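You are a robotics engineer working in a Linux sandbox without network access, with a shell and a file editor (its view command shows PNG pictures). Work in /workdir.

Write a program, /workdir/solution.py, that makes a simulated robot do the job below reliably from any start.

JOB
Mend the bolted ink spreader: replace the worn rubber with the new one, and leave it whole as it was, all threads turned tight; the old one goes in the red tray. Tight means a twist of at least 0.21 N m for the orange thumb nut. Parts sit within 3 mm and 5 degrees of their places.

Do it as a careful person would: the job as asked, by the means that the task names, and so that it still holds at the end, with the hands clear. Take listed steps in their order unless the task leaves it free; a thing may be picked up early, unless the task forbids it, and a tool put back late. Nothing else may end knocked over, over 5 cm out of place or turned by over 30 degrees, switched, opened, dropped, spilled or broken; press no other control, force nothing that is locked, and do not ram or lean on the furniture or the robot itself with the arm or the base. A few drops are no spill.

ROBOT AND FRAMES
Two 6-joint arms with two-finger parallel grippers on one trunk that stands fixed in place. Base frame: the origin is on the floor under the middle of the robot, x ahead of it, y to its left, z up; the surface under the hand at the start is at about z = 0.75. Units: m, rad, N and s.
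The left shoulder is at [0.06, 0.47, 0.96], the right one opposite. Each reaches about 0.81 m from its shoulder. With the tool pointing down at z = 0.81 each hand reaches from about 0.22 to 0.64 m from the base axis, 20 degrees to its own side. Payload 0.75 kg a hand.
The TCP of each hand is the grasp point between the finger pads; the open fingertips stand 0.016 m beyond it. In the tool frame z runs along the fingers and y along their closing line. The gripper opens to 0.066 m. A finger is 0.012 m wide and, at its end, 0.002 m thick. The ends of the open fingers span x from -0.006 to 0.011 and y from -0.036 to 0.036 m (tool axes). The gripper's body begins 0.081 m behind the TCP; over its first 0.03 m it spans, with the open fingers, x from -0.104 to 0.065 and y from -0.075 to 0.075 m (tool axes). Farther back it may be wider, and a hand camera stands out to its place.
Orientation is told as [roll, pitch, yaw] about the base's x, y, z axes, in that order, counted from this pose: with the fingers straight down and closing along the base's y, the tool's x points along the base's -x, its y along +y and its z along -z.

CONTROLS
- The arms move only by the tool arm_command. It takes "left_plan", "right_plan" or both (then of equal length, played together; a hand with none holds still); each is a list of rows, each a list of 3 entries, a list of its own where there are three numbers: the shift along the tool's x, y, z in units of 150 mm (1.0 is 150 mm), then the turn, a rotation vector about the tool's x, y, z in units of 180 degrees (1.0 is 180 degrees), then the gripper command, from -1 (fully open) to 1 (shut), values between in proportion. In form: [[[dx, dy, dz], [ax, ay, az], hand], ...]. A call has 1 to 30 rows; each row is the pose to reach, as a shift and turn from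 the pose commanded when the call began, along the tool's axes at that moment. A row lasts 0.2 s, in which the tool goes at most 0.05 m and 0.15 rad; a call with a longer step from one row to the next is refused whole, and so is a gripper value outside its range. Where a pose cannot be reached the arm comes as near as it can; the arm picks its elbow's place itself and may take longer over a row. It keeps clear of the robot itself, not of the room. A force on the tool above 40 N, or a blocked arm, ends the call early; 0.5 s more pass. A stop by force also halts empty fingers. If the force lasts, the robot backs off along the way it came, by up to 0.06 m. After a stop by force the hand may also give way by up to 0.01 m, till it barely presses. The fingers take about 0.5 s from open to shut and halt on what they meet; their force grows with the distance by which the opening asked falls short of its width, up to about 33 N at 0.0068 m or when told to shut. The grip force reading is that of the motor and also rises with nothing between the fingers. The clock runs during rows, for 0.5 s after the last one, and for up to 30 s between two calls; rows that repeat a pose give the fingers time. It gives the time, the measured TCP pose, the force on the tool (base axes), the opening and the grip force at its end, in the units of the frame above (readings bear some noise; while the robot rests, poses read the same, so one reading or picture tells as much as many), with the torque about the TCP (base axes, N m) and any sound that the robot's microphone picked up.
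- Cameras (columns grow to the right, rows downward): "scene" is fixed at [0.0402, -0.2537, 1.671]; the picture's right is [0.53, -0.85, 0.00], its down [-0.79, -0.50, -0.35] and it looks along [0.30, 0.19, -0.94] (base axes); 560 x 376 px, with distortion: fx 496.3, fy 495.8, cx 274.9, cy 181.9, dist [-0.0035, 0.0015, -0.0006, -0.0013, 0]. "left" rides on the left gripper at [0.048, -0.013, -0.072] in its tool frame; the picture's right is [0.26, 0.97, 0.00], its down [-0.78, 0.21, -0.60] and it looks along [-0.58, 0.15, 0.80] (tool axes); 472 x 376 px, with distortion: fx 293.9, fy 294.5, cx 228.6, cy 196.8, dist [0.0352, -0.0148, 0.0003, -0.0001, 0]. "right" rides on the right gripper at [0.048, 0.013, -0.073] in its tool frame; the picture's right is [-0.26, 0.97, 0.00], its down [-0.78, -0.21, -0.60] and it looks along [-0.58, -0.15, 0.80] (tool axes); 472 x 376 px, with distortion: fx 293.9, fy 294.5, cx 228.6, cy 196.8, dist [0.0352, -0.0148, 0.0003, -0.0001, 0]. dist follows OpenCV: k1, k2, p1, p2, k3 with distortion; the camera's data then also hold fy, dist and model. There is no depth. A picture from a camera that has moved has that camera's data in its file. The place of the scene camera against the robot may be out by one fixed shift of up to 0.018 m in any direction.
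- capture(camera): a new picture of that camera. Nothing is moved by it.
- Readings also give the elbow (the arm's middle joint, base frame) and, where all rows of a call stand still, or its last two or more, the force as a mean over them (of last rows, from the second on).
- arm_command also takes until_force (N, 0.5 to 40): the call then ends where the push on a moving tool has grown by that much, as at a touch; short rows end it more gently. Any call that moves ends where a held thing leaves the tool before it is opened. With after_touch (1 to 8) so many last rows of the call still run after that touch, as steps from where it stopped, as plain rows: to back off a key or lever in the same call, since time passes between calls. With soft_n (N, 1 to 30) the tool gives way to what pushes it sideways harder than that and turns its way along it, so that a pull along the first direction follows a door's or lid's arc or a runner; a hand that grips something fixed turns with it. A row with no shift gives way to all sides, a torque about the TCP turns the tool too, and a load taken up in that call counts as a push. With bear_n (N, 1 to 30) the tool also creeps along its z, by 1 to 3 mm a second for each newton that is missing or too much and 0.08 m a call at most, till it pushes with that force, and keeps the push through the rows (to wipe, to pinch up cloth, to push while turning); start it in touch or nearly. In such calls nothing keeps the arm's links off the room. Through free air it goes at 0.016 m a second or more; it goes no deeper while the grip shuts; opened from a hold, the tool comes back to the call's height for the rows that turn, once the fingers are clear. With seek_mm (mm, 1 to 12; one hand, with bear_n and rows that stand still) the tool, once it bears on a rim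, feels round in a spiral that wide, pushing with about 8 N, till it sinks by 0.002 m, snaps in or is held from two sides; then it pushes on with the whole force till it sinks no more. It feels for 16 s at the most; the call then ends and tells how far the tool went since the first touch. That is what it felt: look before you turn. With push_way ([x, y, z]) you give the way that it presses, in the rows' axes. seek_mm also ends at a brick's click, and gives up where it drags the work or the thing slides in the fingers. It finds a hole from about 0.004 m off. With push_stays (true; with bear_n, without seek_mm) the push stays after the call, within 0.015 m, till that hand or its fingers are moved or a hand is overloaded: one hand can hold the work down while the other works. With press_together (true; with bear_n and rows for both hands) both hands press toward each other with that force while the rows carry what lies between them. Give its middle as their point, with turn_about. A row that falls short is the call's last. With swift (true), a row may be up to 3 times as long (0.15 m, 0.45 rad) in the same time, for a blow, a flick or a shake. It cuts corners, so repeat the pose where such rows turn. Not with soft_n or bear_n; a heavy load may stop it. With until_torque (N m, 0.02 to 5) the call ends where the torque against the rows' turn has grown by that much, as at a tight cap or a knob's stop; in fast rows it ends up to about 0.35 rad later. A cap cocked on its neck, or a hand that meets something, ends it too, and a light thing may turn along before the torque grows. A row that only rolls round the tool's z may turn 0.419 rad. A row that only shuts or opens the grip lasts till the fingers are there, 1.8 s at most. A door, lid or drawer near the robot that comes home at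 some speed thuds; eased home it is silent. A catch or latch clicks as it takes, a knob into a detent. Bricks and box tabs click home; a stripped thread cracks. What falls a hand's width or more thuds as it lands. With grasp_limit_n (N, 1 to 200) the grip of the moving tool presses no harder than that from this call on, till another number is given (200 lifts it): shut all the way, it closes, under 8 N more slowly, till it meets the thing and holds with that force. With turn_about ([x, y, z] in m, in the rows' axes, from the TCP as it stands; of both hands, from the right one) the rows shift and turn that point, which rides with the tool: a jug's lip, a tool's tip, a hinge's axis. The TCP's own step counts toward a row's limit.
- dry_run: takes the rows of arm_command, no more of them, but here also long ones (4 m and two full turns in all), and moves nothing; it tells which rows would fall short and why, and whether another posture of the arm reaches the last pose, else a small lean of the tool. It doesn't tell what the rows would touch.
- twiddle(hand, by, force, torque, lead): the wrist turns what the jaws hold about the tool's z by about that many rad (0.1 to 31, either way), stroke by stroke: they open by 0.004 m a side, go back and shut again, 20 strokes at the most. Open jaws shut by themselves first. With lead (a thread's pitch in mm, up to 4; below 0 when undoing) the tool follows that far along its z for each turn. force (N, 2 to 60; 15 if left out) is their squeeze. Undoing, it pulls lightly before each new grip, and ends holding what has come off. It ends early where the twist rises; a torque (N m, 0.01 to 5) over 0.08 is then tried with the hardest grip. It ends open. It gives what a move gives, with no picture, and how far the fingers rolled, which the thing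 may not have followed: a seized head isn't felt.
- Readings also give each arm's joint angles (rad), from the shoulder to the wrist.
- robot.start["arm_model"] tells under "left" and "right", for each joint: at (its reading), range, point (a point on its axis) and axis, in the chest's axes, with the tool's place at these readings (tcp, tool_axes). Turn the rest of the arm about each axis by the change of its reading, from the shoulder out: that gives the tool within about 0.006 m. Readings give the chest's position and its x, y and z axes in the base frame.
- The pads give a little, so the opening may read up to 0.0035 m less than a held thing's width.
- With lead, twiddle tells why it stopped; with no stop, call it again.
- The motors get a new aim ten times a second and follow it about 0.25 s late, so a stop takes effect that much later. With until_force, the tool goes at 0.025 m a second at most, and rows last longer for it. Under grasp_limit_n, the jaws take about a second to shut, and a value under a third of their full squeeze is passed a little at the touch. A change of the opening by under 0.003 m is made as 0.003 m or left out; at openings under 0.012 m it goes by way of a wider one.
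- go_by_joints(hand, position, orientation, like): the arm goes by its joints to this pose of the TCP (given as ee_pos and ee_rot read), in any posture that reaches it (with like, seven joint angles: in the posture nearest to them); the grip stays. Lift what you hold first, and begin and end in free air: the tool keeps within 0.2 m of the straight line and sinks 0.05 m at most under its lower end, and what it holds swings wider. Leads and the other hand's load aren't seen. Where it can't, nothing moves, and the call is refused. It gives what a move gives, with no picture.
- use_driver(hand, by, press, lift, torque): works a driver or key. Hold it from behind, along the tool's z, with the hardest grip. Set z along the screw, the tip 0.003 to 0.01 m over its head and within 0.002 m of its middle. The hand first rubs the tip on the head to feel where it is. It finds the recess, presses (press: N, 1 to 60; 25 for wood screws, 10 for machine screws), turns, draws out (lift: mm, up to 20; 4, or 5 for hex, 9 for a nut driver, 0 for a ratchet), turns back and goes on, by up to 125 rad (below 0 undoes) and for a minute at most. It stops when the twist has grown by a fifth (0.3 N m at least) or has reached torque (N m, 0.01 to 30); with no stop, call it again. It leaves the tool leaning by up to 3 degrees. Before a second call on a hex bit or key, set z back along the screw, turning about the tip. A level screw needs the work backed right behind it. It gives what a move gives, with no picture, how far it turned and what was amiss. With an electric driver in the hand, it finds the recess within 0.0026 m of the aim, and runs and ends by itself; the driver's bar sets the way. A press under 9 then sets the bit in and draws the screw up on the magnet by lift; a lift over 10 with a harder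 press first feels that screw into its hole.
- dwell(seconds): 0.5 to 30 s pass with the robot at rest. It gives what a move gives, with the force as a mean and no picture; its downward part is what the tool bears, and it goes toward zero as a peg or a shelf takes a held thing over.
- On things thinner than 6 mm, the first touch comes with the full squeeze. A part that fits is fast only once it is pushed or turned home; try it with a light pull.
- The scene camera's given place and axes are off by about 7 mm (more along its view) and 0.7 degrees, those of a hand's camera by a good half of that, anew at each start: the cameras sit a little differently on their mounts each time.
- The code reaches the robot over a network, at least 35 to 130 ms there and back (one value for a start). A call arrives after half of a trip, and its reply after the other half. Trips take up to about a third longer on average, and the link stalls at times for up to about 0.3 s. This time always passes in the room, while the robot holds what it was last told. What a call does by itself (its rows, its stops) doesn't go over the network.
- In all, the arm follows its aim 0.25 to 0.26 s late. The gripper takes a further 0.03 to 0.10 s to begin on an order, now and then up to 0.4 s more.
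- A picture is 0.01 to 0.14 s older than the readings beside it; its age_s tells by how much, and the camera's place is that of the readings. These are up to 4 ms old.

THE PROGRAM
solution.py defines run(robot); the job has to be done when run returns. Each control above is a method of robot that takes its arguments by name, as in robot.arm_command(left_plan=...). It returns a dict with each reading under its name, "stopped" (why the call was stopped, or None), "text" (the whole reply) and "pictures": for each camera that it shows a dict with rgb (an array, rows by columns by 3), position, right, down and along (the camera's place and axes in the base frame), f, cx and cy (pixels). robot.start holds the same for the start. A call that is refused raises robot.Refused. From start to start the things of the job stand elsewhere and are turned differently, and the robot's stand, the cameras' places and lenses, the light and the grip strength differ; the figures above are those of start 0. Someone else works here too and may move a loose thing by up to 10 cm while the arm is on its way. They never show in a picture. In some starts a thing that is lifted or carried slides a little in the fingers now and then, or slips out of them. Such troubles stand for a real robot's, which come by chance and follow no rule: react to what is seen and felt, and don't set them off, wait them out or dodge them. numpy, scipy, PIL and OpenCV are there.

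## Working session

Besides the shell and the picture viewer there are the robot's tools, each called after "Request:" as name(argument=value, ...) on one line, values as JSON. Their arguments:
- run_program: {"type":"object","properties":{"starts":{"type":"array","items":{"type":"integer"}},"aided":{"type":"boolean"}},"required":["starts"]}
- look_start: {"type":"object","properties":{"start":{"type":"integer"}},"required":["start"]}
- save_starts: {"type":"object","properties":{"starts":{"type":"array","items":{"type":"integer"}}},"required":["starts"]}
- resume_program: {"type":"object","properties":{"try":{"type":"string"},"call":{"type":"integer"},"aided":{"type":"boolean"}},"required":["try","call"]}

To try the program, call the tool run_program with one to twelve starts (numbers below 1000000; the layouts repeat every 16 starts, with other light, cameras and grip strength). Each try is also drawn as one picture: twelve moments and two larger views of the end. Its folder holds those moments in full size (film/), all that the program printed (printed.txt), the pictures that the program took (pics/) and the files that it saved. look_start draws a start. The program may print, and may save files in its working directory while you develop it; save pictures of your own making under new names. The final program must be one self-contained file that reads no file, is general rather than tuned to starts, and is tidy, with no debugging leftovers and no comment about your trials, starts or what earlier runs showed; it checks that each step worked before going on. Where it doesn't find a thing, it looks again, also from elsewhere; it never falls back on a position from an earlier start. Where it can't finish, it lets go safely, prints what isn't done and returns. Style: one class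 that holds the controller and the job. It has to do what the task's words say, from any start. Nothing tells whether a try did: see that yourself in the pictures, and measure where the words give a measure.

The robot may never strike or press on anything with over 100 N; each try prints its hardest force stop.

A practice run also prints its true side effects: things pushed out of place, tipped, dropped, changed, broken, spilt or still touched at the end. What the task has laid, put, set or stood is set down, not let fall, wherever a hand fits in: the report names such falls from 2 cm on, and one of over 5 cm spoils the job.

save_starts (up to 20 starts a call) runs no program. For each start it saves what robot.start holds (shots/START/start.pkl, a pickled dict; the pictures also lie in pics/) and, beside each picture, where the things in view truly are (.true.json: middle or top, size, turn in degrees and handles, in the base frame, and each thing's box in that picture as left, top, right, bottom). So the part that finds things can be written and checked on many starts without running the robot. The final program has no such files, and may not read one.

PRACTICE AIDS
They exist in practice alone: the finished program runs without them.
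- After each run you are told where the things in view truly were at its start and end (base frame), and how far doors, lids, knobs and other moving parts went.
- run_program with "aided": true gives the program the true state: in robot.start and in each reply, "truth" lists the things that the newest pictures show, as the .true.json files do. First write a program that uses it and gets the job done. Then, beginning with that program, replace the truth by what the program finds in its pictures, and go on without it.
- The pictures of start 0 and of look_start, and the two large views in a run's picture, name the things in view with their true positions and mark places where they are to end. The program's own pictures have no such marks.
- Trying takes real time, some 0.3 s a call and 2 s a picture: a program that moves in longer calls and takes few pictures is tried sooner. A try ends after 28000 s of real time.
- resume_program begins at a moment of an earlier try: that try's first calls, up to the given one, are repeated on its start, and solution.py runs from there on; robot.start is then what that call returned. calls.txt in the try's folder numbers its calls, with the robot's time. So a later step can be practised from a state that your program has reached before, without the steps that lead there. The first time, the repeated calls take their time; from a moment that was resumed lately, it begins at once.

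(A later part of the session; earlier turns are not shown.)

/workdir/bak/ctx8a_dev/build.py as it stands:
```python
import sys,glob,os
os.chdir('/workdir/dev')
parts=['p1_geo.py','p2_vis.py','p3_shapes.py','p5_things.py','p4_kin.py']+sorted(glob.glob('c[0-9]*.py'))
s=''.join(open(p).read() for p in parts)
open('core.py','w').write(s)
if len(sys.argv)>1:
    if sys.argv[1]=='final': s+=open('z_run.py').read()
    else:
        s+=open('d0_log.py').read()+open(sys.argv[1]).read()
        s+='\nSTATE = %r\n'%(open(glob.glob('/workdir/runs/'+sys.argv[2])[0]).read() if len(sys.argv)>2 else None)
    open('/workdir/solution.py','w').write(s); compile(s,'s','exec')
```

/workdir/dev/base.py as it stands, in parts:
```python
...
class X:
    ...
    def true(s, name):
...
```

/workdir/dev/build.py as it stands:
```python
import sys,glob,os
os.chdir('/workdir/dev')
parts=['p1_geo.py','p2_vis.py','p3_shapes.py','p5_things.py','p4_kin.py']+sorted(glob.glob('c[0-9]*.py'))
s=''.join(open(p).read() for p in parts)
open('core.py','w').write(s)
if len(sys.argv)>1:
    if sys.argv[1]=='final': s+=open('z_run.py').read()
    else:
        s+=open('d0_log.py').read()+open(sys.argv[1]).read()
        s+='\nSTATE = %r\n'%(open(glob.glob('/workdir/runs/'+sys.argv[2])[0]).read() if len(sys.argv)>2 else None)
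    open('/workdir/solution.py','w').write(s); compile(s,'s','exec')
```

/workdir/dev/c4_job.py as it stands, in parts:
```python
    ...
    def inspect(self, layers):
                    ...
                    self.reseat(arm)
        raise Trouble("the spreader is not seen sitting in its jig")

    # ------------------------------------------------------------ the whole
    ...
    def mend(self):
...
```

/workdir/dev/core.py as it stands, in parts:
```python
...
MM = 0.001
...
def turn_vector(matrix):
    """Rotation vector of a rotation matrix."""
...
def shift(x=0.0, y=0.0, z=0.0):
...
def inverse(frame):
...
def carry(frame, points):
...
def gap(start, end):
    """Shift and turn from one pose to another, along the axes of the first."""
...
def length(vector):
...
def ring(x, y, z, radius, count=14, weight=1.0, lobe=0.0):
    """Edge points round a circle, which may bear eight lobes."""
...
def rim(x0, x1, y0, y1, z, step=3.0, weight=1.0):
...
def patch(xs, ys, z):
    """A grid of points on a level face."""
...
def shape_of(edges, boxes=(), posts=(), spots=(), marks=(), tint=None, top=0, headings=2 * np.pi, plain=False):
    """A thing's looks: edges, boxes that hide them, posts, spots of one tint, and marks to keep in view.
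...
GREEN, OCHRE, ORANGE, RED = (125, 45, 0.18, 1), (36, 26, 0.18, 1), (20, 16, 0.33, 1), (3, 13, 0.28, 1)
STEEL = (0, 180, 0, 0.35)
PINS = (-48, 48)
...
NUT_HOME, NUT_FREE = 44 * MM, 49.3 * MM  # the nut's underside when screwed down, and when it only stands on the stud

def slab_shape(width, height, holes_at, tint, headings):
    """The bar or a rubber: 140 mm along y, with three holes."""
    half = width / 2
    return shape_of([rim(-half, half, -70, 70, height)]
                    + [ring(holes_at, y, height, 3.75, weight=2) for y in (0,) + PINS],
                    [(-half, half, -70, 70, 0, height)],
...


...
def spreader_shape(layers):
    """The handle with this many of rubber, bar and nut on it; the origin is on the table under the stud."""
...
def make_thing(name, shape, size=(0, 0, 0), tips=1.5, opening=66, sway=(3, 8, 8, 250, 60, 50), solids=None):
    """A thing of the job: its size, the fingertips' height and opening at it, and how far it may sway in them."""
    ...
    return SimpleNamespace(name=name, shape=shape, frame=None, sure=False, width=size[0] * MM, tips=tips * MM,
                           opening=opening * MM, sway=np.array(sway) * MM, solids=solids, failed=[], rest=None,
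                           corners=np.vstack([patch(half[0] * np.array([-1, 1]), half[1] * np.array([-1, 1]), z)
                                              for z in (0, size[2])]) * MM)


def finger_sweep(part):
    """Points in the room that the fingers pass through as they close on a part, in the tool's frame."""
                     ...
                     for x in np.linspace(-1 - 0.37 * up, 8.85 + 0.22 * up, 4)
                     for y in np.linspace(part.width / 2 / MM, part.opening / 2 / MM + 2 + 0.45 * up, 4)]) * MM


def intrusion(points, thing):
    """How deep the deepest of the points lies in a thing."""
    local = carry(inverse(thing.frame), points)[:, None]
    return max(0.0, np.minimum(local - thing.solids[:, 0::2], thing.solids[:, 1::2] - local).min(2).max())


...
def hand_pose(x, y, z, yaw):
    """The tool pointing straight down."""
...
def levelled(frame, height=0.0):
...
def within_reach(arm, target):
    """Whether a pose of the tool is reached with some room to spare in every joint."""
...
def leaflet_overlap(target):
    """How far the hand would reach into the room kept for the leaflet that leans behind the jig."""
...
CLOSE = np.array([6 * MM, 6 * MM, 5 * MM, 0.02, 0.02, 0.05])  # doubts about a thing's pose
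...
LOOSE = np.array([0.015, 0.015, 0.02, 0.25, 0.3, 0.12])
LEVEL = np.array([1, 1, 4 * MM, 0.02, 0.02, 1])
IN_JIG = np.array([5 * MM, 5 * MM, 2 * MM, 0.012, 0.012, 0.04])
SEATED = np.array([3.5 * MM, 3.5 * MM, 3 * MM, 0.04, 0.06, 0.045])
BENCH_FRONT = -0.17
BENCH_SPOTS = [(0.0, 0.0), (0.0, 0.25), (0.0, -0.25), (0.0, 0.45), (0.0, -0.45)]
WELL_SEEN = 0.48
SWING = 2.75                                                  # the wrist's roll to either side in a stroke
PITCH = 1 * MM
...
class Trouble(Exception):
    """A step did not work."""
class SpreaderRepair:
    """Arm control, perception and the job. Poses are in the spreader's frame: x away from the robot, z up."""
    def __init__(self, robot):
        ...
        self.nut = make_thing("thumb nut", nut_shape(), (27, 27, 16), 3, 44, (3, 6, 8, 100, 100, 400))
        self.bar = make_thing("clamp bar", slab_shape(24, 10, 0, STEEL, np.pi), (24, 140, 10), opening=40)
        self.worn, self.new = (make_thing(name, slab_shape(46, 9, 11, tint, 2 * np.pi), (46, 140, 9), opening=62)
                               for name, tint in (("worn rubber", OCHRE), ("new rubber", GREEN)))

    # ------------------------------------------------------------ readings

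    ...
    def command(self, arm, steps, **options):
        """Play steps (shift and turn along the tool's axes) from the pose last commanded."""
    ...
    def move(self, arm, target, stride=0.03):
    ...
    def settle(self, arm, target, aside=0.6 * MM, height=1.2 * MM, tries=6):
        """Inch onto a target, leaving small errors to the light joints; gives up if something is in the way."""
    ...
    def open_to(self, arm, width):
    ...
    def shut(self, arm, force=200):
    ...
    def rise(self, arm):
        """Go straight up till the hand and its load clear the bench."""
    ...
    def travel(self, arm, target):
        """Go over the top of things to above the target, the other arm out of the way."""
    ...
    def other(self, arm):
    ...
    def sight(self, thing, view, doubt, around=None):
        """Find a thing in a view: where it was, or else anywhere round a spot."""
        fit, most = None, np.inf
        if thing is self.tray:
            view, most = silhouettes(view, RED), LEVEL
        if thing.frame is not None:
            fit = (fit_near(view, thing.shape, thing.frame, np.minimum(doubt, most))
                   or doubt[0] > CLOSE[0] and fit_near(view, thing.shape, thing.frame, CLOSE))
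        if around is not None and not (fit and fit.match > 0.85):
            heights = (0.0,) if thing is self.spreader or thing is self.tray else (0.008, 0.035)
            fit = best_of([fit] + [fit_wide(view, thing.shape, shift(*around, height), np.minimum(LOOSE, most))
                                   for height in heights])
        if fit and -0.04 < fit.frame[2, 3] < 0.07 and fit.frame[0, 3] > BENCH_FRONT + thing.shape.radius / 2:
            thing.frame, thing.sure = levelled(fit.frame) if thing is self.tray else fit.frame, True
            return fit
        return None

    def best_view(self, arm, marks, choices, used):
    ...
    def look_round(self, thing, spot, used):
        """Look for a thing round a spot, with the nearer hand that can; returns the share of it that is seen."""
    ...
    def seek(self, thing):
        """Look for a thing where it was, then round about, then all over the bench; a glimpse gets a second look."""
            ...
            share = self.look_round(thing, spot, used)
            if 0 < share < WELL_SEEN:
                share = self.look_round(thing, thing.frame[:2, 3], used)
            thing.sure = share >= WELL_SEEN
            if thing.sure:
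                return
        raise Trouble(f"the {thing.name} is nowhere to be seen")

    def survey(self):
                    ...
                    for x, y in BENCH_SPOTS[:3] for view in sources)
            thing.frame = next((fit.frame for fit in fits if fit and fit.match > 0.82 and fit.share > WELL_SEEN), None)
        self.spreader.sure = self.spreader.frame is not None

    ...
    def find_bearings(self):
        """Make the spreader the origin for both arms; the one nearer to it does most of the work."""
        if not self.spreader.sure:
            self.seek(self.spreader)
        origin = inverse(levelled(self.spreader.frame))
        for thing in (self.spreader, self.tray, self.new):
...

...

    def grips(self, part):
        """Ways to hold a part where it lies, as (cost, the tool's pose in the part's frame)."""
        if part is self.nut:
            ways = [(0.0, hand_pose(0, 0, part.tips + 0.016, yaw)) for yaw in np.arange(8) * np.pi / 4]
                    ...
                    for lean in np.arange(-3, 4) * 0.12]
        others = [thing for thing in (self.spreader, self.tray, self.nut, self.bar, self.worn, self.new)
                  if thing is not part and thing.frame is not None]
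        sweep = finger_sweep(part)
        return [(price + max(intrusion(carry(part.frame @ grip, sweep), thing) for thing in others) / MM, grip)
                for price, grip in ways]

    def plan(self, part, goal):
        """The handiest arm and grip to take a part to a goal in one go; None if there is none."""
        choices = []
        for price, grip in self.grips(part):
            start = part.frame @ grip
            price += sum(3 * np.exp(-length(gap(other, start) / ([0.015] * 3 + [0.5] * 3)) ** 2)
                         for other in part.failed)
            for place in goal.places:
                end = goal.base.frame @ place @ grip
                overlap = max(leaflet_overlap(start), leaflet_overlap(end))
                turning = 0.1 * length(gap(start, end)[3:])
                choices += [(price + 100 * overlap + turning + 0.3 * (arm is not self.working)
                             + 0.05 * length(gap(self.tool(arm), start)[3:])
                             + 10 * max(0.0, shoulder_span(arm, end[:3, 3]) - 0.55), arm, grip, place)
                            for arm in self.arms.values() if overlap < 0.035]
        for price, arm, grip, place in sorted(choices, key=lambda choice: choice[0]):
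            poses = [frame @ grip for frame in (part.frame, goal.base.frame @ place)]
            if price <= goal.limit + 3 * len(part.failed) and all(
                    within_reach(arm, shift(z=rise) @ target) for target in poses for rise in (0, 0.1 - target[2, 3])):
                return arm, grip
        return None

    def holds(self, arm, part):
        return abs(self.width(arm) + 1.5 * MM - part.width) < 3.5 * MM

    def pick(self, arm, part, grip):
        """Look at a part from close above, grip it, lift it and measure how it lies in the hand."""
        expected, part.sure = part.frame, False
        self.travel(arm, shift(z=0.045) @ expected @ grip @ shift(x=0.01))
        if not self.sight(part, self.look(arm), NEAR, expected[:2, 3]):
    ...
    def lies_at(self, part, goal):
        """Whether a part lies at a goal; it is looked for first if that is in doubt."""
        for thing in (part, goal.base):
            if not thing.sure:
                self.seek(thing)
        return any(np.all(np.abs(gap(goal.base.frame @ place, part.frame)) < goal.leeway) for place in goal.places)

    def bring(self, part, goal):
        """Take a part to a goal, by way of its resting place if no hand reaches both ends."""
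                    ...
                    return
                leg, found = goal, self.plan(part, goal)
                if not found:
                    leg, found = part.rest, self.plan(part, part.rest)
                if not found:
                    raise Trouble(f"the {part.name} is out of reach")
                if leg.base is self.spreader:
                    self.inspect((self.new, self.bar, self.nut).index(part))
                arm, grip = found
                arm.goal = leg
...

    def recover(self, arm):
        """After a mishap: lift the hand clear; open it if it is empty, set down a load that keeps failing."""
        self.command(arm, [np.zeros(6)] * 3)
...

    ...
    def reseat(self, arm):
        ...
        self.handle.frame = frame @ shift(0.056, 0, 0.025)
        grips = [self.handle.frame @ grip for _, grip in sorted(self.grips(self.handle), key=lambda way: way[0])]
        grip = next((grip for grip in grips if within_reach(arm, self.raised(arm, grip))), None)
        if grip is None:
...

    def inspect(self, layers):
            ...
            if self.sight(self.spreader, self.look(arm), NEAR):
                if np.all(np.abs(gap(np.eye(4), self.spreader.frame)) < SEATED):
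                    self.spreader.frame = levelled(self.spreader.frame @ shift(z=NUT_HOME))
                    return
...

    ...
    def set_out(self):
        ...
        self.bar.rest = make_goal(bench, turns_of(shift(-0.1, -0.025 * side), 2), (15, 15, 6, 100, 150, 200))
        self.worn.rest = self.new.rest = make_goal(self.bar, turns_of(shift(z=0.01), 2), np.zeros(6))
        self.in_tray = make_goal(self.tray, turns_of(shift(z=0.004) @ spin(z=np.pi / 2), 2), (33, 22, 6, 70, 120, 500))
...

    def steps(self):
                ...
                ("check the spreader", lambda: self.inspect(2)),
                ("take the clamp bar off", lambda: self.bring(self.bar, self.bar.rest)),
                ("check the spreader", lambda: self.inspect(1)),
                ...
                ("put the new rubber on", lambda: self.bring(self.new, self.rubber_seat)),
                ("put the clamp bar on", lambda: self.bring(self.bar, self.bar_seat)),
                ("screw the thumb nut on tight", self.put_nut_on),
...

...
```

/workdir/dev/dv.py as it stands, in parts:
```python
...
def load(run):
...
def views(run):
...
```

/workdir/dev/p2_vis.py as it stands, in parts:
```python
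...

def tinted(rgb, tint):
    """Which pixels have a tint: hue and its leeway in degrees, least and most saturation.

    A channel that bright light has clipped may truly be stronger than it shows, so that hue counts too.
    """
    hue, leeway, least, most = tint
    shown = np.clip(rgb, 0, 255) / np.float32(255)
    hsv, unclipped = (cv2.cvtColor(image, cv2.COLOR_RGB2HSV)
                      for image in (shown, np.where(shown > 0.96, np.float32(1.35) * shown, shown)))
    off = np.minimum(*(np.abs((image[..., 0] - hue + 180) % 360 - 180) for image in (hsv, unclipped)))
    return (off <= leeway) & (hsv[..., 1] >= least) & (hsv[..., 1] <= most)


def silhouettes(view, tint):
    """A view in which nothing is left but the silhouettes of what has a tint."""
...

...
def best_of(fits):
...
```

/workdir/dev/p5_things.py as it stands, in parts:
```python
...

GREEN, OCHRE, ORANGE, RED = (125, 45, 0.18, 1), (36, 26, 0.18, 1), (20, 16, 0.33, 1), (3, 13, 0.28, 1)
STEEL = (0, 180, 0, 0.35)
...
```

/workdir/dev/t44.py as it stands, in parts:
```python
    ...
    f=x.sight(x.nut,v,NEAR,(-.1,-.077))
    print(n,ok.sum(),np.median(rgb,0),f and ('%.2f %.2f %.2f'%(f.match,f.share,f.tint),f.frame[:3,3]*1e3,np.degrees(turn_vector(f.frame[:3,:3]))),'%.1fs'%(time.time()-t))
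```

```bash
cd /workdir/dev; python3 - <<'E'
s=open('p2_vis.py').read()
old=s[s.index('def tinted(rgb, tint):'):s.index('def silhouettes')]
new='''def tinted(rgb, tint):
    """Which pixels have a tint: hue and its leeway in degrees, least and most saturation.

    Where bright light clips the red, a warm hue may show more than twice as far toward yellow.
    """
    hsv = cv2.cvtColor(np.clip(rgb, 0, 255) / np.float32(255), cv2.COLOR_RGB2HSV)
    hue, leeway, least, most = tint
    off = (hsv[..., 0] - hue + 180) % 360 - 180
    yellowing = np.where(rgb[..., 0] > 245, 1.2 * hue, 0)
    return (off >= -leeway) & (off <= leeway + yellowing) & (hsv[..., 1] >= least) & (hsv[..., 1] <= most)


'''
open('p2_vis.py','w').write(s.replace(old,new))
E
grep -n "ORANGE, RED" *.py | grep -v core; sed -i 's/(20, 16, 0.33, 1)/(20, 16, 0.3, 1)/' p3_shapes.py p5_things.py; python3 build.py; python3 t44.py; python3 t42.py
```

```text
p5_things.py:22:GREEN, OCHRE, ORANGE, RED = (125, 45, 0.18, 1), (36, 26, 0.18, 1), (20, 16, 0.33, 1), (3, 13, 0.28, 1)
63 16 [254.8  214.33 116.55] ('0.86 0.86 1.00', array([-99.91, -74.63,   0.91]), array([ 0.19,  0.91, 44.98])) 1.6s
65 16 [254.92 186.12  78.83] ('0.79 0.79 1.00', array([-99.84, -76.29,   2.88]), array([0.17, 2.04, 0.29])) 1.5s
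67 16 [254.81 216.16 118.21] ('0.80 0.80 1.00', array([-101.27,  -76.32,    3.3 ]), array([ 1.17, -0.2 ,  0.97])) 1.5s
69 0 [45.2  39.45 31.55] None 1.3s
71 0 [114.84 113.12 101.04] None 1.5s
271 16 [254.79 232.96 139.61] ('0.87 0.87 1.00', array([-100.17,  -75.99,    0.87]), array([  0.41,  -0.37, -44.38])) 1.6s
277 0 [139.47 137.1  126.7 ] None 1.1s
281 0 [212.42 195.64 173.3 ] None 1.1s
283 16 [254.72 179.27  69.57] ('0.81 0.81 1.00', array([-101.44,  -73.88,    3.21]), array([-1.45, -1.58, -0.86])) 1.5s
287 16 [254.92 190.38  92.1 ] ('0.82 0.82 1.00', array([-100.53,  -76.06,    0.97]), array([-0.71, -1.61, -0.21])) 1.6s
291 16 [254.71 200.21 103.31] ('0.81 0.81 1.00', array([-102.05,  -76.29,    3.51]), array([-1.9 , -2.87, -1.33])) 1.5s
293 16 [254.87 210.03 102.56] ('0.82 0.82 1.00', array([-100.15,  -78.24,    4.03]), array([0.16, 2.25, 1.03])) 1.5s
295 0 [34.4  30.54 25.05] None 1.3s
298 6 [254.74 180.47  79.05] ('0.96 0.32 1.00', array([-100.58,  -76.07,    9.17]), array([ -3.71, -14.08,  -0.17])) 1.5s
ochreS 594
    hue [ 21.44  25.96  28.    32.33  34.6   44.54 198.08] lo [[20, 241], [35, 280], [60, 70]] hi [[20, 203], [74, 175], [17, 187]]
    sat [0.06 0.35 0.4  0.54 0.63 0.67 0.74] lo [[20, 203], [17, 187], [22, 57]] hi [[19, 10], [19, 10], [23, 316]]
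    val [0.35 0.48 0.57 0.75 0.91 0.99 1.  ] lo [[23, 316], [25, 60], [36, 388]] hi [[41, 357], [41, 407], [41, 198]]
    tint [0.65 0.78 0.81 1.   1.   1.   1.  ] lo [[40, 59], [24, 59], [22, 57]] hi [[44, 157], [44, 174], [16, 3]]
steel 484
    hue [-176.51 -170.96 -164.1    30.73  137.41  160.6   164.51] lo [[33, 278], [33, 90], [33, 81]] hi [[34, 278], [34, 76], [42, 177]]
    sat [0.   0.   0.   0.06 0.17 0.22 0.23] lo [[42, 234], [41, 129], [41, 222]] hi [[19, 210], [19, 215], [60, 90]]
    val [0.44 0.46 0.51 0.71 1.   1.   1.  ] lo [[35, 202], [19, 87], [35, 205]] hi [[41, 222], [41, 222], [41, 222]]
    tint [0.79 1.   1.   1.   1.   1.   1.  ] lo [[44, 222], [42, 105], [43, 237]] hi [[44, 207], [16, 75], [16, 70]]
ochre 392
    hue [32.68 34.27 34.95 37.95 42.07 42.82 44.1 ] lo [[60, 129], [60, 127], [35, 122]] hi [[22, 108], [22, 125], [22, 115]]
    sat [0.34 0.35 0.39 0.5  0.57 0.6  0.63] lo [[71, 111], [71, 111], [71, 111]] hi [[31, 127], [36, 194], [35, 122]]
    val [0.33 0.37 0.42 0.55 0.72 0.8  0.97] lo [[36, 208], [36, 210], [36, 194]] hi [[41, 135], [41, 153], [41, 159]]
    tint [0.96 0.96 1.   1.   1.   1.   1.  ] lo [[19, 114], [19, 114], [19, 114]] hi [[44, 120], [44, 127], [16, 101]]
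green 407
    hue [105.34 106.91 109.51 119.8  127.45 128.66 130.81] lo [[19, 197], [19, 176], [19, 171]] hi [[22, 157], [22, 175], [24, 129]]
    sat [0.34 0.35 0.4  0.45 0.49 0.5  0.52] lo [[30, 137], [38, 149], [38, 141]] hi [[19, 171], [19, 166], [19, 174]]
    val [0.36 0.38 0.43 0.58 0.72 0.77 0.91] lo [[36, 271], [35, 162], [36, 274]] hi [[20, 133], [41, 187], [41, 218]]
    tint [1. 1. 1. 1. 1. 1. 1.] lo [[16, 130], [16, 130], [16, 130]] hi [[44, 172], [44, 174], [44, 193]]
red 86
    hue [ 3.29  3.37  4.25  5.7   6.92 14.34 19.59] lo [[71, 109], [22, 94], [59, 106]] hi [[40, 155], [42, 211], [32, 145]]
    sat [0.67 0.67 0.7  0.74 0.79 0.8  0.8 ] lo [[22, 94], [71, 135], [41, 153]] hi [[40, 110], [40, 110], [40, 110]]
    val [0.29 0.29 0.29 0.4  0.61 0.77 0.77] lo [[35, 101], [35, 101], [35, 101]] hi [[41, 161], [41, 153], [41, 133]]
    tint [1. 1. 1. 1. 1. 1. 1.] lo [[22, 94], [22, 117], [22, 126]] hi [[43, 150], [44, 100], [44, 120]]
```

```bash
cd /workdir/dev; for r in 42 44 33; do echo == $r; grep -n "DROP\|TROUBLE\|MARK" ../runs/024_start$r/dev.txt | cut -c1-170 | tail -16; done; python3 - <<'E'
import json,glob
for s in range(16):
    T={t['name']:t for f in glob.glob(f'/workdir/shots/{s}/pics/*.true.json') for t in (lambda j:j if isinstance(j,list) else j.get('things',j.get('truth')))(json.load(open(f))) if 'centre' in t}
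    import numpy as np
    S=np.array(T['spreader jig']['centre'])-(.02,0,.012)
    print(s,{k[:9]:tuple(((np.array(t['centre'])-S)[:2]*1000).round().astype(int).tolist()) for k,t in T.items() if k in('new rubber','red tray') or 'leaf' in k or 'sheet' in k or 'card' in k})
E
```

```text
== 42
153:[160 294s] TROUBLE the right arm was stopped: stopped in row 7 (right hand): the held thing left the tool; the commanded pose is now the measured one
176:[185 341s] MARK s05
179:[187 344s] MARK s06
206:[219 395s] MARK s07
262:[279 498s] MARK s08
279:[296 525s] DROP ('clamp bar', 8) tool [  0.67 -11.39  83.16] w 0.0 lies (array([30., 37., 37.]), 90)
280:[296 525s] TROUBLE dropped clamp bar (array([30., 37., 37.]), 90)
319:[339 674s] TROUBLE the clamp bar is nowhere to be seen
358:[383 830s] TROUBLE the clamp bar is nowhere to be seen
397:[426 988s] TROUBLE the clamp bar is nowhere to be seen
436:[467 1133s] TROUBLE the clamp bar is nowhere to be seen
475:[509 1287s] TROUBLE the clamp bar is nowhere to be seen
514:[549 1431s] TROUBLE the clamp bar is nowhere to be seen
553:[591 1584s] TROUBLE the clamp bar is nowhere to be seen
554:[591 1584s] MARK s09
556:[593 1593s] MARK s10
== 44
111:[123 256s] TROUBLE dropped worn rubber (array([ -51., -216.,    8.]), 0)
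114:[127 261s] MARK s07
133:[149 308s] DROP ('new rubber', 7) tool [-58.33 112.21 108.64] w 0.0 lies (array([-48., 175.,  16.]), 5)
134:[149 308s] TROUBLE dropped new rubber (array([-48., 175.,  16.]), 5)
161:[193 377s] MARK s08
175:[210 402s] DROP ('clamp bar', 8) tool [48.43 -3.19 86.72] w 0.0 lies (array([22.,  7., 37.]), 90)
176:[210 402s] TROUBLE dropped clamp bar (array([22.,  7., 37.]), 90)
189:[222 435s] TROUBLE the clamp bar is out of reach
192:[224 440s] TROUBLE the clamp bar is out of reach
195:[226 443s] TROUBLE the clamp bar is out of reach
198:[228 445s] TROUBLE the clamp bar is out of reach
201:[230 448s] TROUBLE the clamp bar is out of reach
204:[232 450s] TROUBLE the clamp bar is out of reach
207:[234 452s] TROUBLE the clamp bar is out of reach
208:[234 452s] MARK s09
210:[236 457s] MARK s10
== 33
94:[101 205s] MARK s06
114:[133 261s] DROP ('worn rubber', 6) tool [ -22.46 -207.39   86.71] w 0.0 lies (array([  21., -225.,   22.]), 11)
115:[133 261s] TROUBLE dropped worn rubber (array([  21., -225.,   22.]), 11)
140:[157 297s] MARK s07
167:[192 355s] MARK s08
182:[206 374s] DROP ('clamp bar', 8) tool [-57.91  22.93 151.07] w 0.0 lies (array([-71.,  18.,   5.]), 0)
183:[206 374s] TROUBLE dropped clamp bar (array([-71.,  18.,   5.]), 0)
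195:[219 392s] TROUBLE the left arm was stopped: stopped in row 4 (left hand): the force on the tool passed its limit at 42 N (the readings are from after the stop); the 
208:[234 433s] TROUBLE the left arm was stopped: stopped in row 3 (left hand): the force on the tool passed its limit at 44 N (the readings are from after the stop); the 
222:[248 451s] TROUBLE the fingers do not get down beside the clamp bar
224:[250 453s] TROUBLE the left arm was stopped: stopped in row 1 (left hand): the force on the tool passed its limit at 40 N (the readings are from after the stop); the 
238:[265 478s] TROUBLE the fingers do not get down beside the clamp bar
240:[267 480s] TROUBLE the left arm was stopped: stopped in row 1 (left hand): the force on the tool passed its limit at 40 N (the readings are from after the stop); the 
254:[284 519s] TROUBLE the fingers do not get down beside the clamp bar
255:[284 519s] MARK s09
259:[289 534s] MARK s10
0 {'new rubbe': (-19, 181), 'red tray': (-10, -240), 'spreader ': (207, -24)}
1 {'new rubbe': (-2, 288), 'red tray': (-20, -210), 'spreader ': (212, -29)}
2 {'new rubbe': (-92, 313), 'red tray': (-3, -226), 'spreader ': (211, -32)}
3 {'new rubbe': (-62, 298), 'red tray': (-5, -194), 'spreader ': (230, -30)}
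4 {'new rubbe': (-68, 278), 'red tray': (-36, -194), 'spreader ': (210, -34)}
5 {'new rubbe': (51, 248), 'red tray': (-4, -197), 'spreader ': (230, -30)}
6 {'new rubbe': (-12, 288), 'red tray': (-25, -225), 'spreader ': (230, -30)}
7 {'new rubbe': (-59, 232), 'red tray': (-19, -230), 'spreader ': (230, -30)}
8 {'new rubbe': (-82, 301), 'red tray': (-35, -246), 'spreader ': (230, -30)}
9 {'new rubbe': (19, 227), 'red tray': (-29, -233), 'spreader ': (221, -36)}
10 {'new rubbe': (28, 340), 'red tray': (-20, -229), 'spreader ': (230, -30)}
11 {'new rubbe': (45, 205), 'red tray': (6, -249), 'spreader ': (230, -30)}
12 {'new rubbe': (-21, 360), 'red tray': (-40, -215), 'spreader ': (230, -30)}
13 {'new rubbe': (-17, 294), 'red tray': (-33, -230), 'spreader ': (213, -51)}
14 {'new rubbe': (-61, 378), 'spreader ': (215, -29), 'red tray': (-18, -199)}
15 {'new rubbe': (-14, 283), 'red tray': (-16, -202), 'spreader ': (230, -30)}
```

```bash
cd /workdir/dev; cat > t45.py <<'E'
from dv import *
UP=shape_of([rim(-5,5,-70,70,24)],[(-5,5,-70,70,0,24)],spots=patch((-1.5,1.5),np.linspace(-62,62,8),24),marks=patch((-5,5),(-70,-35,0,35,70),24),tint=STEEL,top=24,headings=np.pi)
ims=[]
for run,lo,hi in (('024_start42',298,339),('024_start44',212,223)):
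    V=views(run)
    for n,v in V.items():
        if lo<n<=hi and hasattr(v,'side'):
            fits=[fit_wide(v,UP,shift(0,0,h),LOOSE) for h in (0.008,0.035)]
            f=best_of(fits)
            print(run,n,f and ('%.2f %.2f %.2f'%(f.match,f.share,f.tint),f.frame[:3,3]*1e3,np.degrees(turn_vector(f.frame[:3,:3]))))
            if len(ims)<6 and run.endswith('42') or run.endswith('44') and len(ims)<9: ims.append(dots(v,UP,f.place,1) if f else img(v,1))
sheet(ims,3)
E
python3 t45.py
```

```text
024_start42 300 ('0.80 0.80 1.00', array([-26.96,  -5.86,  22.78]), array([ -4.85, -22.9 ,   2.04]))
024_start42 303 ('0.99 0.71 1.00', array([29.02, 36.31, 24.57]), array([-0.64,  3.86, -0.4 ]))
024_start42 305 ('0.95 0.75 1.00', array([36.95, 38.17, 18.01]), array([ 1.07, -8.94, -0.12]))
024_start42 307 ('0.98 0.77 1.00', array([35.9 , 42.21, 18.85]), array([ 1.03, -7.68, -0.17]))
024_start42 309 ('0.97 0.97 1.00', array([25.26, 35.29, 29.65]), array([-2.88, -2.  , -3.79]))
024_start42 311 ('0.96 0.80 1.00', array([ 79.55, -12.14,  -8.11]), array([-6.1 ,  8.78, -2.04]))
024_start42 313 ('0.76 0.76 1.00', array([-70.39,  44.39,   3.87]), array([ 4.07, 34.15,  2.75]))
024_start42 317 ('0.73 0.42 1.00', array([ 16.64, 121.14,   9.7 ]), array([ -5.95,  -0.2 , -92.45]))
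024_start42 320 ('0.89 0.88 1.00', array([ 104.82, -179.97,   13.55]), array([ 0.6 , -4.49,  0.67]))
024_start42 323 None
024_start42 326 None
024_start42 328 None
024_start42 331 ('0.95 0.50 0.92', array([-177.22,  151.19,   39.64]), array([ -5.81, -14.16,  71.28]))
024_start42 333 ('0.75 0.75 1.00', array([-39.16, -34.56, -18.14]), array([ -8.92, -10.89,   1.21]))
024_start42 336 ('0.83 0.76 1.00', array([175.27, 192.72,   2.35]), array([-13.93,  13.42,  90.17]))
024_start42 339 None
024_start44 214 ('1.00 1.00 1.00', array([22.41,  7.89, 26.86]), array([ 1.25, -0.06,  1.  ]))
024_start44 216 ('0.99 0.99 1.00', array([24.16,  6.74, 25.38]), array([-1.98, -6.7 ,  0.69]))
024_start44 219 ('0.75 0.70 1.00', array([ 24.41, 109.64, -18.89]), array([ 16.77, -16.5 ,  88.91]))
024_start44 222 ('0.98 0.98 1.00', array([20.8 ,  1.  , 29.37]), array([-1.11,  0.36,  1.41]))
```

View /workdir/v/a.png

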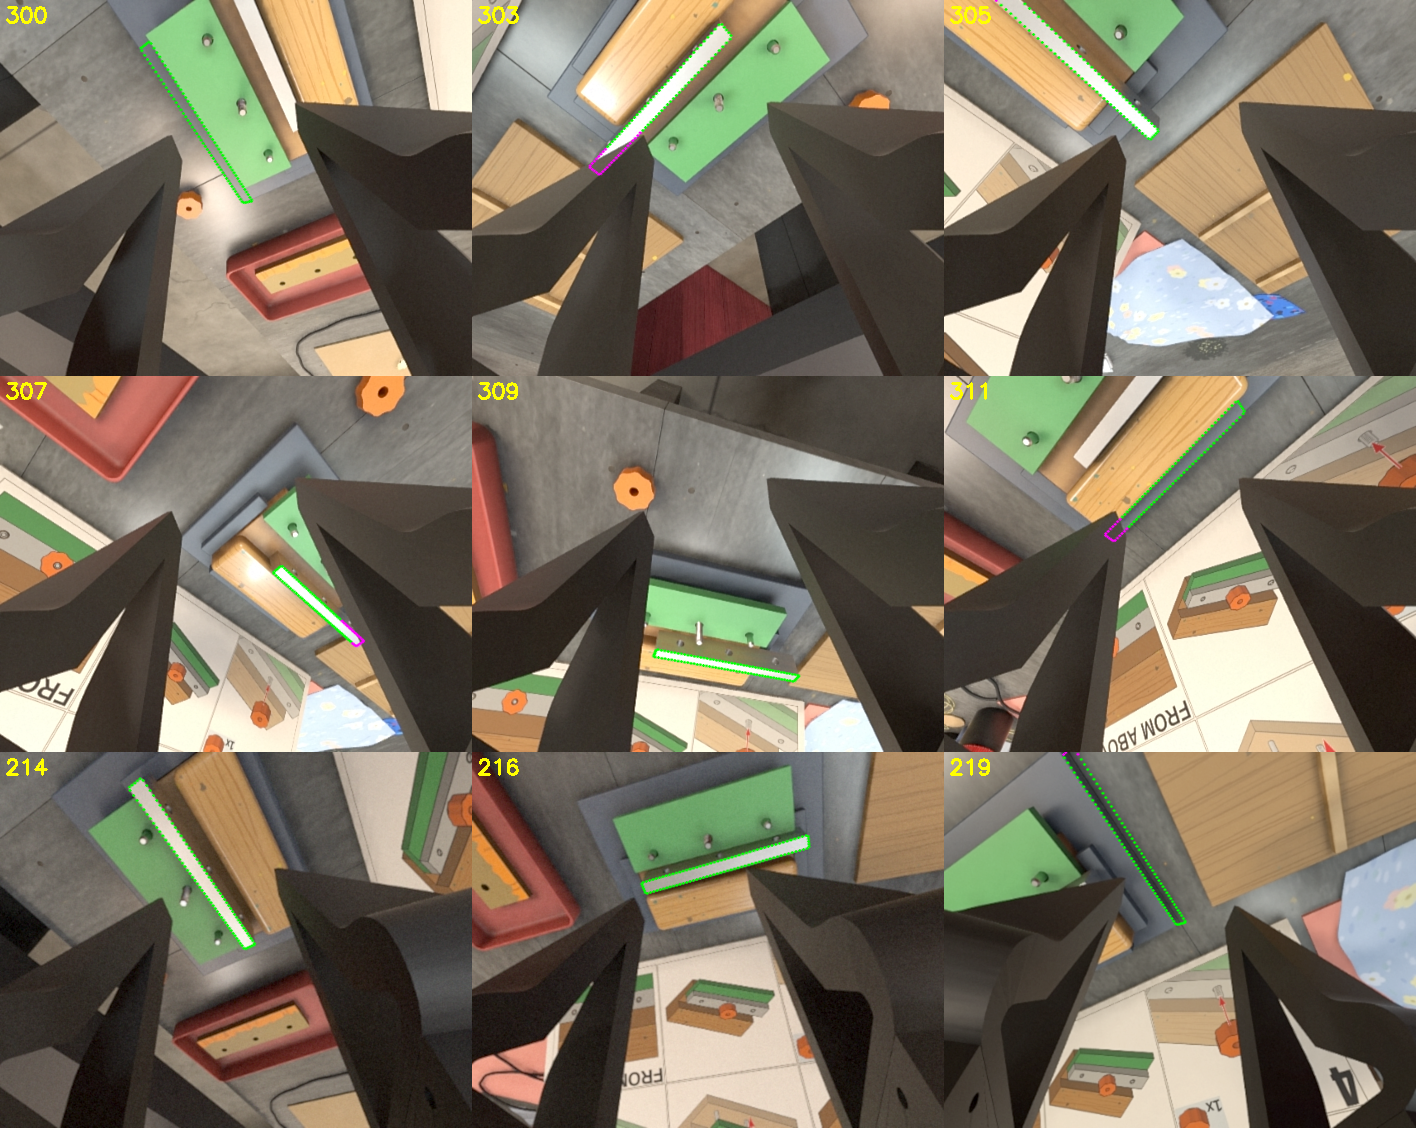

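```bash
cd /workdir/dev; python3 - <<'E'
def sub(path, old, new):
    s=open(path).read(); assert s.count(old)==1,(path,old,s.count(old)); open(path,'w').write(s.replace(old,new))
import glob
def subany(old,new):
    ps=[p for p in glob.glob('[pc][0-9]_*.py') if old in open(p).read()]; assert len(ps)==1,(old,ps); sub(ps[0],old,new)
subany('''def slab_shape(width, height, holes_at, tint, headings):
    """The bar or a rubber: 140 mm along y, with three holes."""''','''def slab_shape(width, height, holes_at, tint, headings):
    """The bar or a rubber: 140 mm along y, with three holes at each x of `holes_at`."""''')
subany('''[ring(holes_at, y, height, 3.75, weight=2) for y in (0,) + PINS]''','''[ring(x, y, height, 3.75, weight=2) for x in holes_at for y in (0,) + PINS]''')
subany('''slab_shape(24, 10, 0, STEEL, np.pi), (24, 140, 10), opening=40)
''','''slab_shape(24, 10, [0], STEEL, np.pi), (24, 140, 10), opening=40)
        self.bar_on_edge = make_thing("clamp bar", slab_shape(10, 24, [], STEEL, np.pi), (10, 140, 24), 17.5, 24)
''')
subany('slab_shape(46, 9, 11, tint','slab_shape(46, 9, [11], tint')
subany('''for name, tint in (("worn rubber", OCHRE), ("new rubber", GREEN)))
''','''for name, tint in (("worn rubber", OCHRE), ("new rubber", GREEN)))
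        self.tray.most_doubt, self.bar_on_edge.most_doubt, self.bar_on_edge.well_seen = LEVEL, UPRIGHT, 0.9
''')
subany('''solids=solids, failed=[], rest=None,
''','''solids=solids, failed=[], rest=None,
                           most_doubt=np.inf, well_seen=0.48,
''')
subany('WELL_SEEN = 0.48\n','')
subany('''LEVEL = np.array([1, 1, 4 * MM, 0.02, 0.02, 1])
''','''LEVEL = np.array([1, 1, 4 * MM, 0.02, 0.02, 1])
UPRIGHT = np.array([1, 1, 1, 1, 0.02, 1])
''')
subany('SEATED = np.array([3.5 * MM, 3.5 * MM, 3 * MM, 0.04, 0.06, 0.045])','SEATED = np.array([3.5 * MM, 3.5 * MM, 3 * MM, 0.045, 0.09, 0.045])')
subany('''part.opening / 2 / MM + 2 + 0.45 * up, 4)''','''part.opening / 2 / MM + 3.5 + 0.45 * up, 4)''')
subany('''    """How deep the deepest of the points lies in a thing."""
    local = carry(inverse(thing.frame), points)[:, None]
    return max(0.0, np.minimum(local - thing.solids[:, 0::2], thing.solids[:, 1::2] - local).min(2).max())
''','''    """How deep the deepest of the points lies in a thing; depth under its top counts threefold."""
    local = carry(inverse(thing.frame), points)[:, None]
    depths = np.minimum(local - thing.solids[:, 0::2], thing.solids[:, 1::2] - local) * [1, 1, 3]
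    return max(0.0, depths.min(2).max())
''')
subany('''        fit, most = None, np.inf
        if thing is self.tray:
            view, most = silhouettes(view, RED), LEVEL
        if thing.frame is not None:
            fit = (fit_near(view, thing.shape, thing.frame, np.minimum(doubt, most))
                   or doubt[0] > CLOSE[0] and fit_near(view, thing.shape, thing.frame, CLOSE))
        if around is not None and not (fit and fit.match > 0.85):
            heights = (0.0,) if thing is self.spreader or thing is self.tray else (0.008, 0.035)
            fit = best_of([fit] + [fit_wide(view, thing.shape, shift(*around, height), np.minimum(LOOSE, most))
                                   for height in heights])
        if fit and -0.04 < fit.frame[2, 3] < 0.07 and fit.frame[0, 3] > BENCH_FRONT + thing.shape.radius / 2:
            thing.frame, thing.sure = levelled(fit.frame) if thing is self.tray else fit.frame, True
            return fit
        return None
''','''        fits, most = [], thing.most_doubt
        if thing is self.tray:
            view = silhouettes(view, RED)
        if thing.frame is not None:
            fits.append(fit_near(view, thing.shape, thing.frame, np.minimum(doubt, most))
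                        or doubt[0] > CLOSE[0] and fit_near(view, thing.shape, thing.frame, CLOSE))
        if around is not None and not any(fit and fit.match > 0.85 for fit in fits):
            heights = (0.0,) if thing is self.spreader or thing is self.tray else (0.008, 0.035)
            fits += [fit_wide(view, thing.shape, shift(*around, height), np.minimum(LOOSE, most)) for height in heights]
        fit = best_of(fit for fit in fits if fit and self.may_lie_at(thing, fit.frame))
        if fit:
            thing.frame, thing.sure = levelled(fit.frame) if thing is self.tray else fit.frame, True
        return fit

    def may_lie_at(self, thing, frame):
        """Whether a place is on the bench, and not among the leaflet's drawings behind the jig."""
        x, y, z = frame[:3, 3]
        drawn = thing is not self.spreader and x > 0.11 and abs(y + 0.03) < 0.2
        return -0.04 < z < 0.07 and x > BENCH_FRONT + thing.shape.radius / 2 and not drawn
''')
subany('''            if 0 < share < WELL_SEEN:
                share = self.look_round(thing, thing.frame[:2, 3], used)
            thing.sure = share >= WELL_SEEN
            if thing.sure:
                return
        raise Trouble(f"the {thing.name} is nowhere to be seen")
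''','''            if 0 < share < thing.well_seen:
                share = self.look_round(thing, thing.frame[:2, 3], used)
            thing.sure = share >= thing.well_seen
            if thing.sure:
                break
        return thing.sure

    def locate(self, thing):
        if not (thing.sure or self.seek(thing)):
            raise Trouble(f"the {thing.name} is nowhere to be seen")
''')
subany('''            thing.frame = next((fit.frame for fit in fits if fit and fit.match > 0.82 and fit.share > WELL_SEEN), None)
''','''            good = (fit.frame for fit in fits if fit and fit.match > 0.82 and fit.share > thing.well_seen)
            thing.frame = next(good, None)
''')
subany('''        if not self.spreader.sure:
            self.seek(self.spreader)
''','''        self.locate(self.spreader)
''')
subany('''        for thing in (part, goal.base):
            if not thing.sure:
                self.seek(thing)
''','''        self.locate(part)
        self.locate(goal.base)
''')
subany('''    def grips(self, part):
        """Ways to hold a part where it lies, as (cost, the tool's pose in the part's frame)."""
''','''    def crowding(self, part, points):
        """How many millimetres these points reach into the things round a part."""
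        things = (self.spreader, self.tray, self.nut, self.bar, self.worn, self.new)
        return max(intrusion(points, thing) for thing in things if thing is not part and thing.frame is not None) / MM

    def grips(self, part, frame):
        """Ways to hold a part that lies at a frame, as (cost, the tool's pose in the part's frame)."""
''')
subany('''        others = [thing for thing in (self.spreader, self.tray, self.nut, self.bar, self.worn, self.new)
                  if thing is not part and thing.frame is not None]
        sweep = finger_sweep(part)
        return [(price + max(intrusion(carry(part.frame @ grip, sweep), thing) for thing in others) / MM, grip)
                for price, grip in ways]
''','''        sweep = finger_sweep(part)
        return [(price + self.crowding(part, carry(frame @ grip, sweep)), grip) for price, grip in ways]

    def drag(self, part, way):
        """Press the shut fingertips on a part and draw it along a level way."""
        top = part.frame @ shift(z=part.shape.top)
        choices = [(arm, levelled(top, top[2, 3] + 2 * MM) @ hand_pose(0, 0, 0.016, yaw) @ shift(x=-4 * MM))
                   for arm in (self.working, self.other(self.working)) for yaw in (np.pi / 2, -np.pi / 2)]
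        arm, target = min(choices, key=lambda choice: (not within_reach(*choice), leaflet_overlap(choice[1])))
        part.sure = False
        self.travel(arm, target)
        self.shut(arm)
        self.move(arm, target, 0.01)
        self.settle(arm, target, 1.5 * MM, 2 * MM, tries=4)
        slide = gap(target, shift(*way) @ target)
        self.command(arm, [slide * max(0, row) / 12 for row in range(-10, 13)], bear_n=4)
        self.rise(arm)
        self.open_to(arm, 0.066)

    def make_room(self, part):
        """If a part lies so near something that the fingers have no room, drag it clear; returns whether it did."""
        def cost(way):
            frame = shift(*way) @ part.frame
            return (min(price for price, _ in self.grips(part, frame))
                    + self.crowding(part, carry(frame, part.shape.spots * [1, 1, 0.5])))

        ways = np.array([(0.025, 0, 0), (-0.025, 0, 0), (0, 0.04, 0), (0, -0.04, 0)]) @ levelled(part.frame)[:3, :3].T
        way = min(ways, key=cost)
        helps = part.frame[2, 3] < 0.02 and cost(way) < cost(np.zeros(3)) - 3
        if helps:
            self.drag(part, way)
        return helps
''')
subany('for price, grip in self.grips(part):','for price, grip in self.grips(part, part.frame):')
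subany('''        grips = [self.handle.frame @ grip for _, grip in sorted(self.grips(self.handle), key=lambda way: way[0])]
''','''        ways = sorted(self.grips(self.handle, self.handle.frame), key=lambda way: way[0])
        grips = [self.handle.frame @ grip for _, grip in ways]
''')
subany('''                    return
                leg, found = goal, self.plan(part, goal)
''','''                    return
                if self.make_room(part):
                    continue
                leg, found = goal, self.plan(part, goal)
''')
subany('''                if leg.base is self.spreader:
                    self.inspect((self.new, self.bar, self.nut).index(part))
''','''                if leg.base is self.spreader and length(part.frame[:2, 3]) > 0.08:
                    self.inspect((self.new, self.bar, self.nut).index(part))
''')
subany('''    def recover(self, arm):
''','''    def bring_bar(self, goal):
        """Take the bar to a goal. If a fall has left it on its edge, it is first tipped over at its resting place."""
        bar, upright = self.bar, self.bar_on_edge
        if not (self.working.held or bar.sure or self.seek(bar)):
            bar.frame, upright.frame, upright.sure = None, shift(0.024, 0, 0.025), False
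            self.bring(upright, upright.rest)
            self.drag(upright, (0.016, 0, 0))
            bar.frame = upright.frame
        self.bring(bar, goal)

    def recover(self, arm):
''')
subany('''                if np.all(np.abs(gap(np.eye(4), self.spreader.frame)) < SEATED):
''','''                if np.all(np.abs(gap(shift(z=NUT_HOME), self.spreader.frame @ shift(z=NUT_HOME))) < SEATED):
''')
subany('''        self.worn.rest = self.new.rest =''','''        self.bar_on_edge.rest = self.bar.rest
        self.worn.rest = self.new.rest =''')
subany('lambda: self.bring(self.bar, self.bar.rest)','lambda: self.bring_bar(self.bar.rest)')
subany('lambda: self.bring(self.bar, self.bar_seat)','lambda: self.bring_bar(self.bar_seat)')
E
python3 build.py; grep -n "spreader.shape" c*.py | grep -v core
```

```text
c1_arm.py:32:        self.spreader = make_thing("spreader", spreader_shape(3), solids=JIG_SOLIDS)
c2_look.py:125:            target = self.viewpoint(arm, carry(self.spreader.frame, self.spreader.shape.marks), 0.085, used)
c4_job.py:84:            self.spreader.shape, self.main.goal = spreader_shape(2), self.nut.rest
c4_job.py:118:        arm, used, self.spreader.shape = self.main, [], spreader_shape(layers)
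c4_job.py:120:            target = self.viewpoint(arm, carry(self.spreader.frame, self.spreader.shape.marks), 0.085, used)
```

```bash
cd /workdir/dev; python3 - <<'E'
s=open('c3_hand.py').read()
old='''                if leg.base is self.spreader and length(part.frame[:2, 3]) > 0.08:
                    self.inspect((self.new, self.bar, self.nut).index(part))
'''
new='''                if leg.base is self.spreader:
                    self.prepare_for(part)
'''
assert old in s
open('c3_hand.py','w').write(s.replace(old,new))
s=open('c4_job.py').read()
old='''        raise Trouble("the spreader is not seen sitting in its jig")
'''
new=old+'''
    def prepare_for(self, part):
        """Inspect the spreader before a part goes on, unless that part lies astray on it and hides it."""
        layers = (self.new, self.bar, self.nut).index(part)
        self.spreader.shape = spreader_shape(layers)
        if length(part.frame[:2, 3]) > 0.08:
            self.inspect(layers)
'''
assert old in s
open('c4_job.py','w').write(s.replace(old,new))
E
cat > e23.py <<'E'
def experiment(x):
    fresh = SpreaderRepair(x.robot)
    for name in ('spreader', 'tray', 'nut', 'bar', 'worn', 'new', 'handle'):
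        for key in ('most_doubt', 'well_seen', 'solids'):
            setattr(getattr(x, name), key, getattr(getattr(fresh, name), key))
    x.bar_on_edge.rest = x.bar.rest
    arm = min(x.arms.values(), key=x.width); x.working = arm
    arm.held, arm.hold, arm.grip = x.bar, inverse(hand_pose(0, 0, .0175, np.pi / 2)), 1.0
    x.bar.sure = False; x.spreader.shape = spreader_shape(1)
    x.recover(arm)
    x.mend()
E
python3 build.py e23.py '024_start44/state_s08*'; sed -n '208,212p' ../runs/024_start44/calls.txt | cut -c1-150
```

```text
208 400.8 s arm_command
209 402.4 s arm_command
210 402.5 s capture
211 403.7 s arm_command
212 405.1 s arm_command
```

Request:
resume_program(try="024_start44", call=210, aided=true)

```text
start 44: the program ran to its end; ended at 792 s after 172 calls; force stops 0; side effects: sq bar is still touched; picture: runs/025_start44/film.png
truly, at the start (base frame, m): new rubber middle [0.334, 0.3, 0.769], turned -63.0 degrees; clamp bar middle [0.355, -0.06, 0.789], turned -90.0 degrees; orange thumb nut middle [0.355, -0.06, 0.802], turned -90.0 degrees; worn rubber middle [0.344, -0.06, 0.779], turned -90.0 degrees; red tray top [0.315, -0.275, 0.754], turned -88.0 degrees; spares board middle [0.356, 0.199, 0.758], turned -94.0 degrees; spreader handle middle [0.386, -0.06, 0.783], turned -90.0 degrees; spreader jig middle [0.375, -0.06, 0.762], turned -90.0 degrees; red tray middle [0.315, -0.275, 0.764], turned -88.0 degrees; foam offcut middle [0.585, 0.194, 0.752], its own corners [[0.508, 0.275, 0.752], [0.495, 0.132, 0.752], [0.659, 0.137, 0.752], [0.676, 0.234, 0.752]], 100% lying open; spreader leaflet middle [0.585, -0.09, 0.883], turned -90.0 degrees; flowered cloth middle [0.593, 0.262, 0.753], its own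 corners [[0.485, 0.375, 0.753], [0.475, 0.172, 0.751], [0.689, 0.23, 0.756], [0.665, 0.322, 0.752]], 100% lying open; cloth scrap middle [0.476, 0.358, 0.751], its own corners [[0.449, 0.404, 0.751], [0.454, 0.341, 0.751], [0.493, 0.314, 0.751], [0.513, 0.374, 0.751]], 100% lying open
truly, at the end (base frame, m): new rubber middle [0.346, -0.06, 0.779], turned -90.0 degrees; clamp bar middle [0.261, -0.03, 0.762], turned -90.0 degrees; orange thumb nut middle [0.255, -0.136, 0.758], turned -50.0 degrees; worn rubber middle [0.304, -0.276, 0.758], turned -178.0 degrees; spreader jig middle [0.375, -0.06, 0.762], turned -90.0 degrees; spreader handle middle [0.387, -0.06, 0.783], turned -90.0 degrees; red tray middle [0.315, -0.275, 0.764], turned -88.0 degrees; spares board middle [0.356, 0.199, 0.758], turned -94.0 degrees; cloth scrap middle [0.476, 0.358, 0.751], its own corners [[0.449, 0.404, 0.751], [0.454, 0.341, 0.751], [0.493, 0.314, 0.751], [0.513, 0.374, 0.751]], 100% lying open; spreader leaflet middle [0.585, -0.09, 0.883], turned -90.0 degrees; flowered cloth middle [0.593, 0.262, 0.753], its own corners [[0.485, 0.375, 0.753], [0.475, 0.172, 0.751], [0.689, 0.23, 0.756], [0.665, 0.322, 0.752]], 100% lying open; foam offcut middle [0.585, 0.194, 0.752], its own corners [[0.508, 0.275, 0.752], [0.495, 0.132, 0.752], [0.659, 0.137, 0.752], [0.676, 0.234, 0.752]], 100% lying open
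263 the clamp bar does not get down to its place
272 the clamp bar does not get down to its place
280 the clamp bar does not get down to its place
286 the clamp bar does not get down to its place
292 the clamp bar does not get down to its place
298 the clamp bar does not get down to its place
305 the clamp bar does not get down to its place
311 the clamp bar does not get down to its place
318 the clamp bar does not get down to its place
325 the clamp bar does not get down to its place
331 the clamp bar does not get down to its place
338 the clamp bar does not get down to its place
346 the clamp bar does not get down to its place
353 the clamp bar does not get down to its place
359 the clamp bar does not get down to its place
365 the clamp bar does not get down to its place
Not done: put the clamp bar on; screw the thumb nut on tight; check the whole spreader
calls 365 clock 792.1 real 584
```

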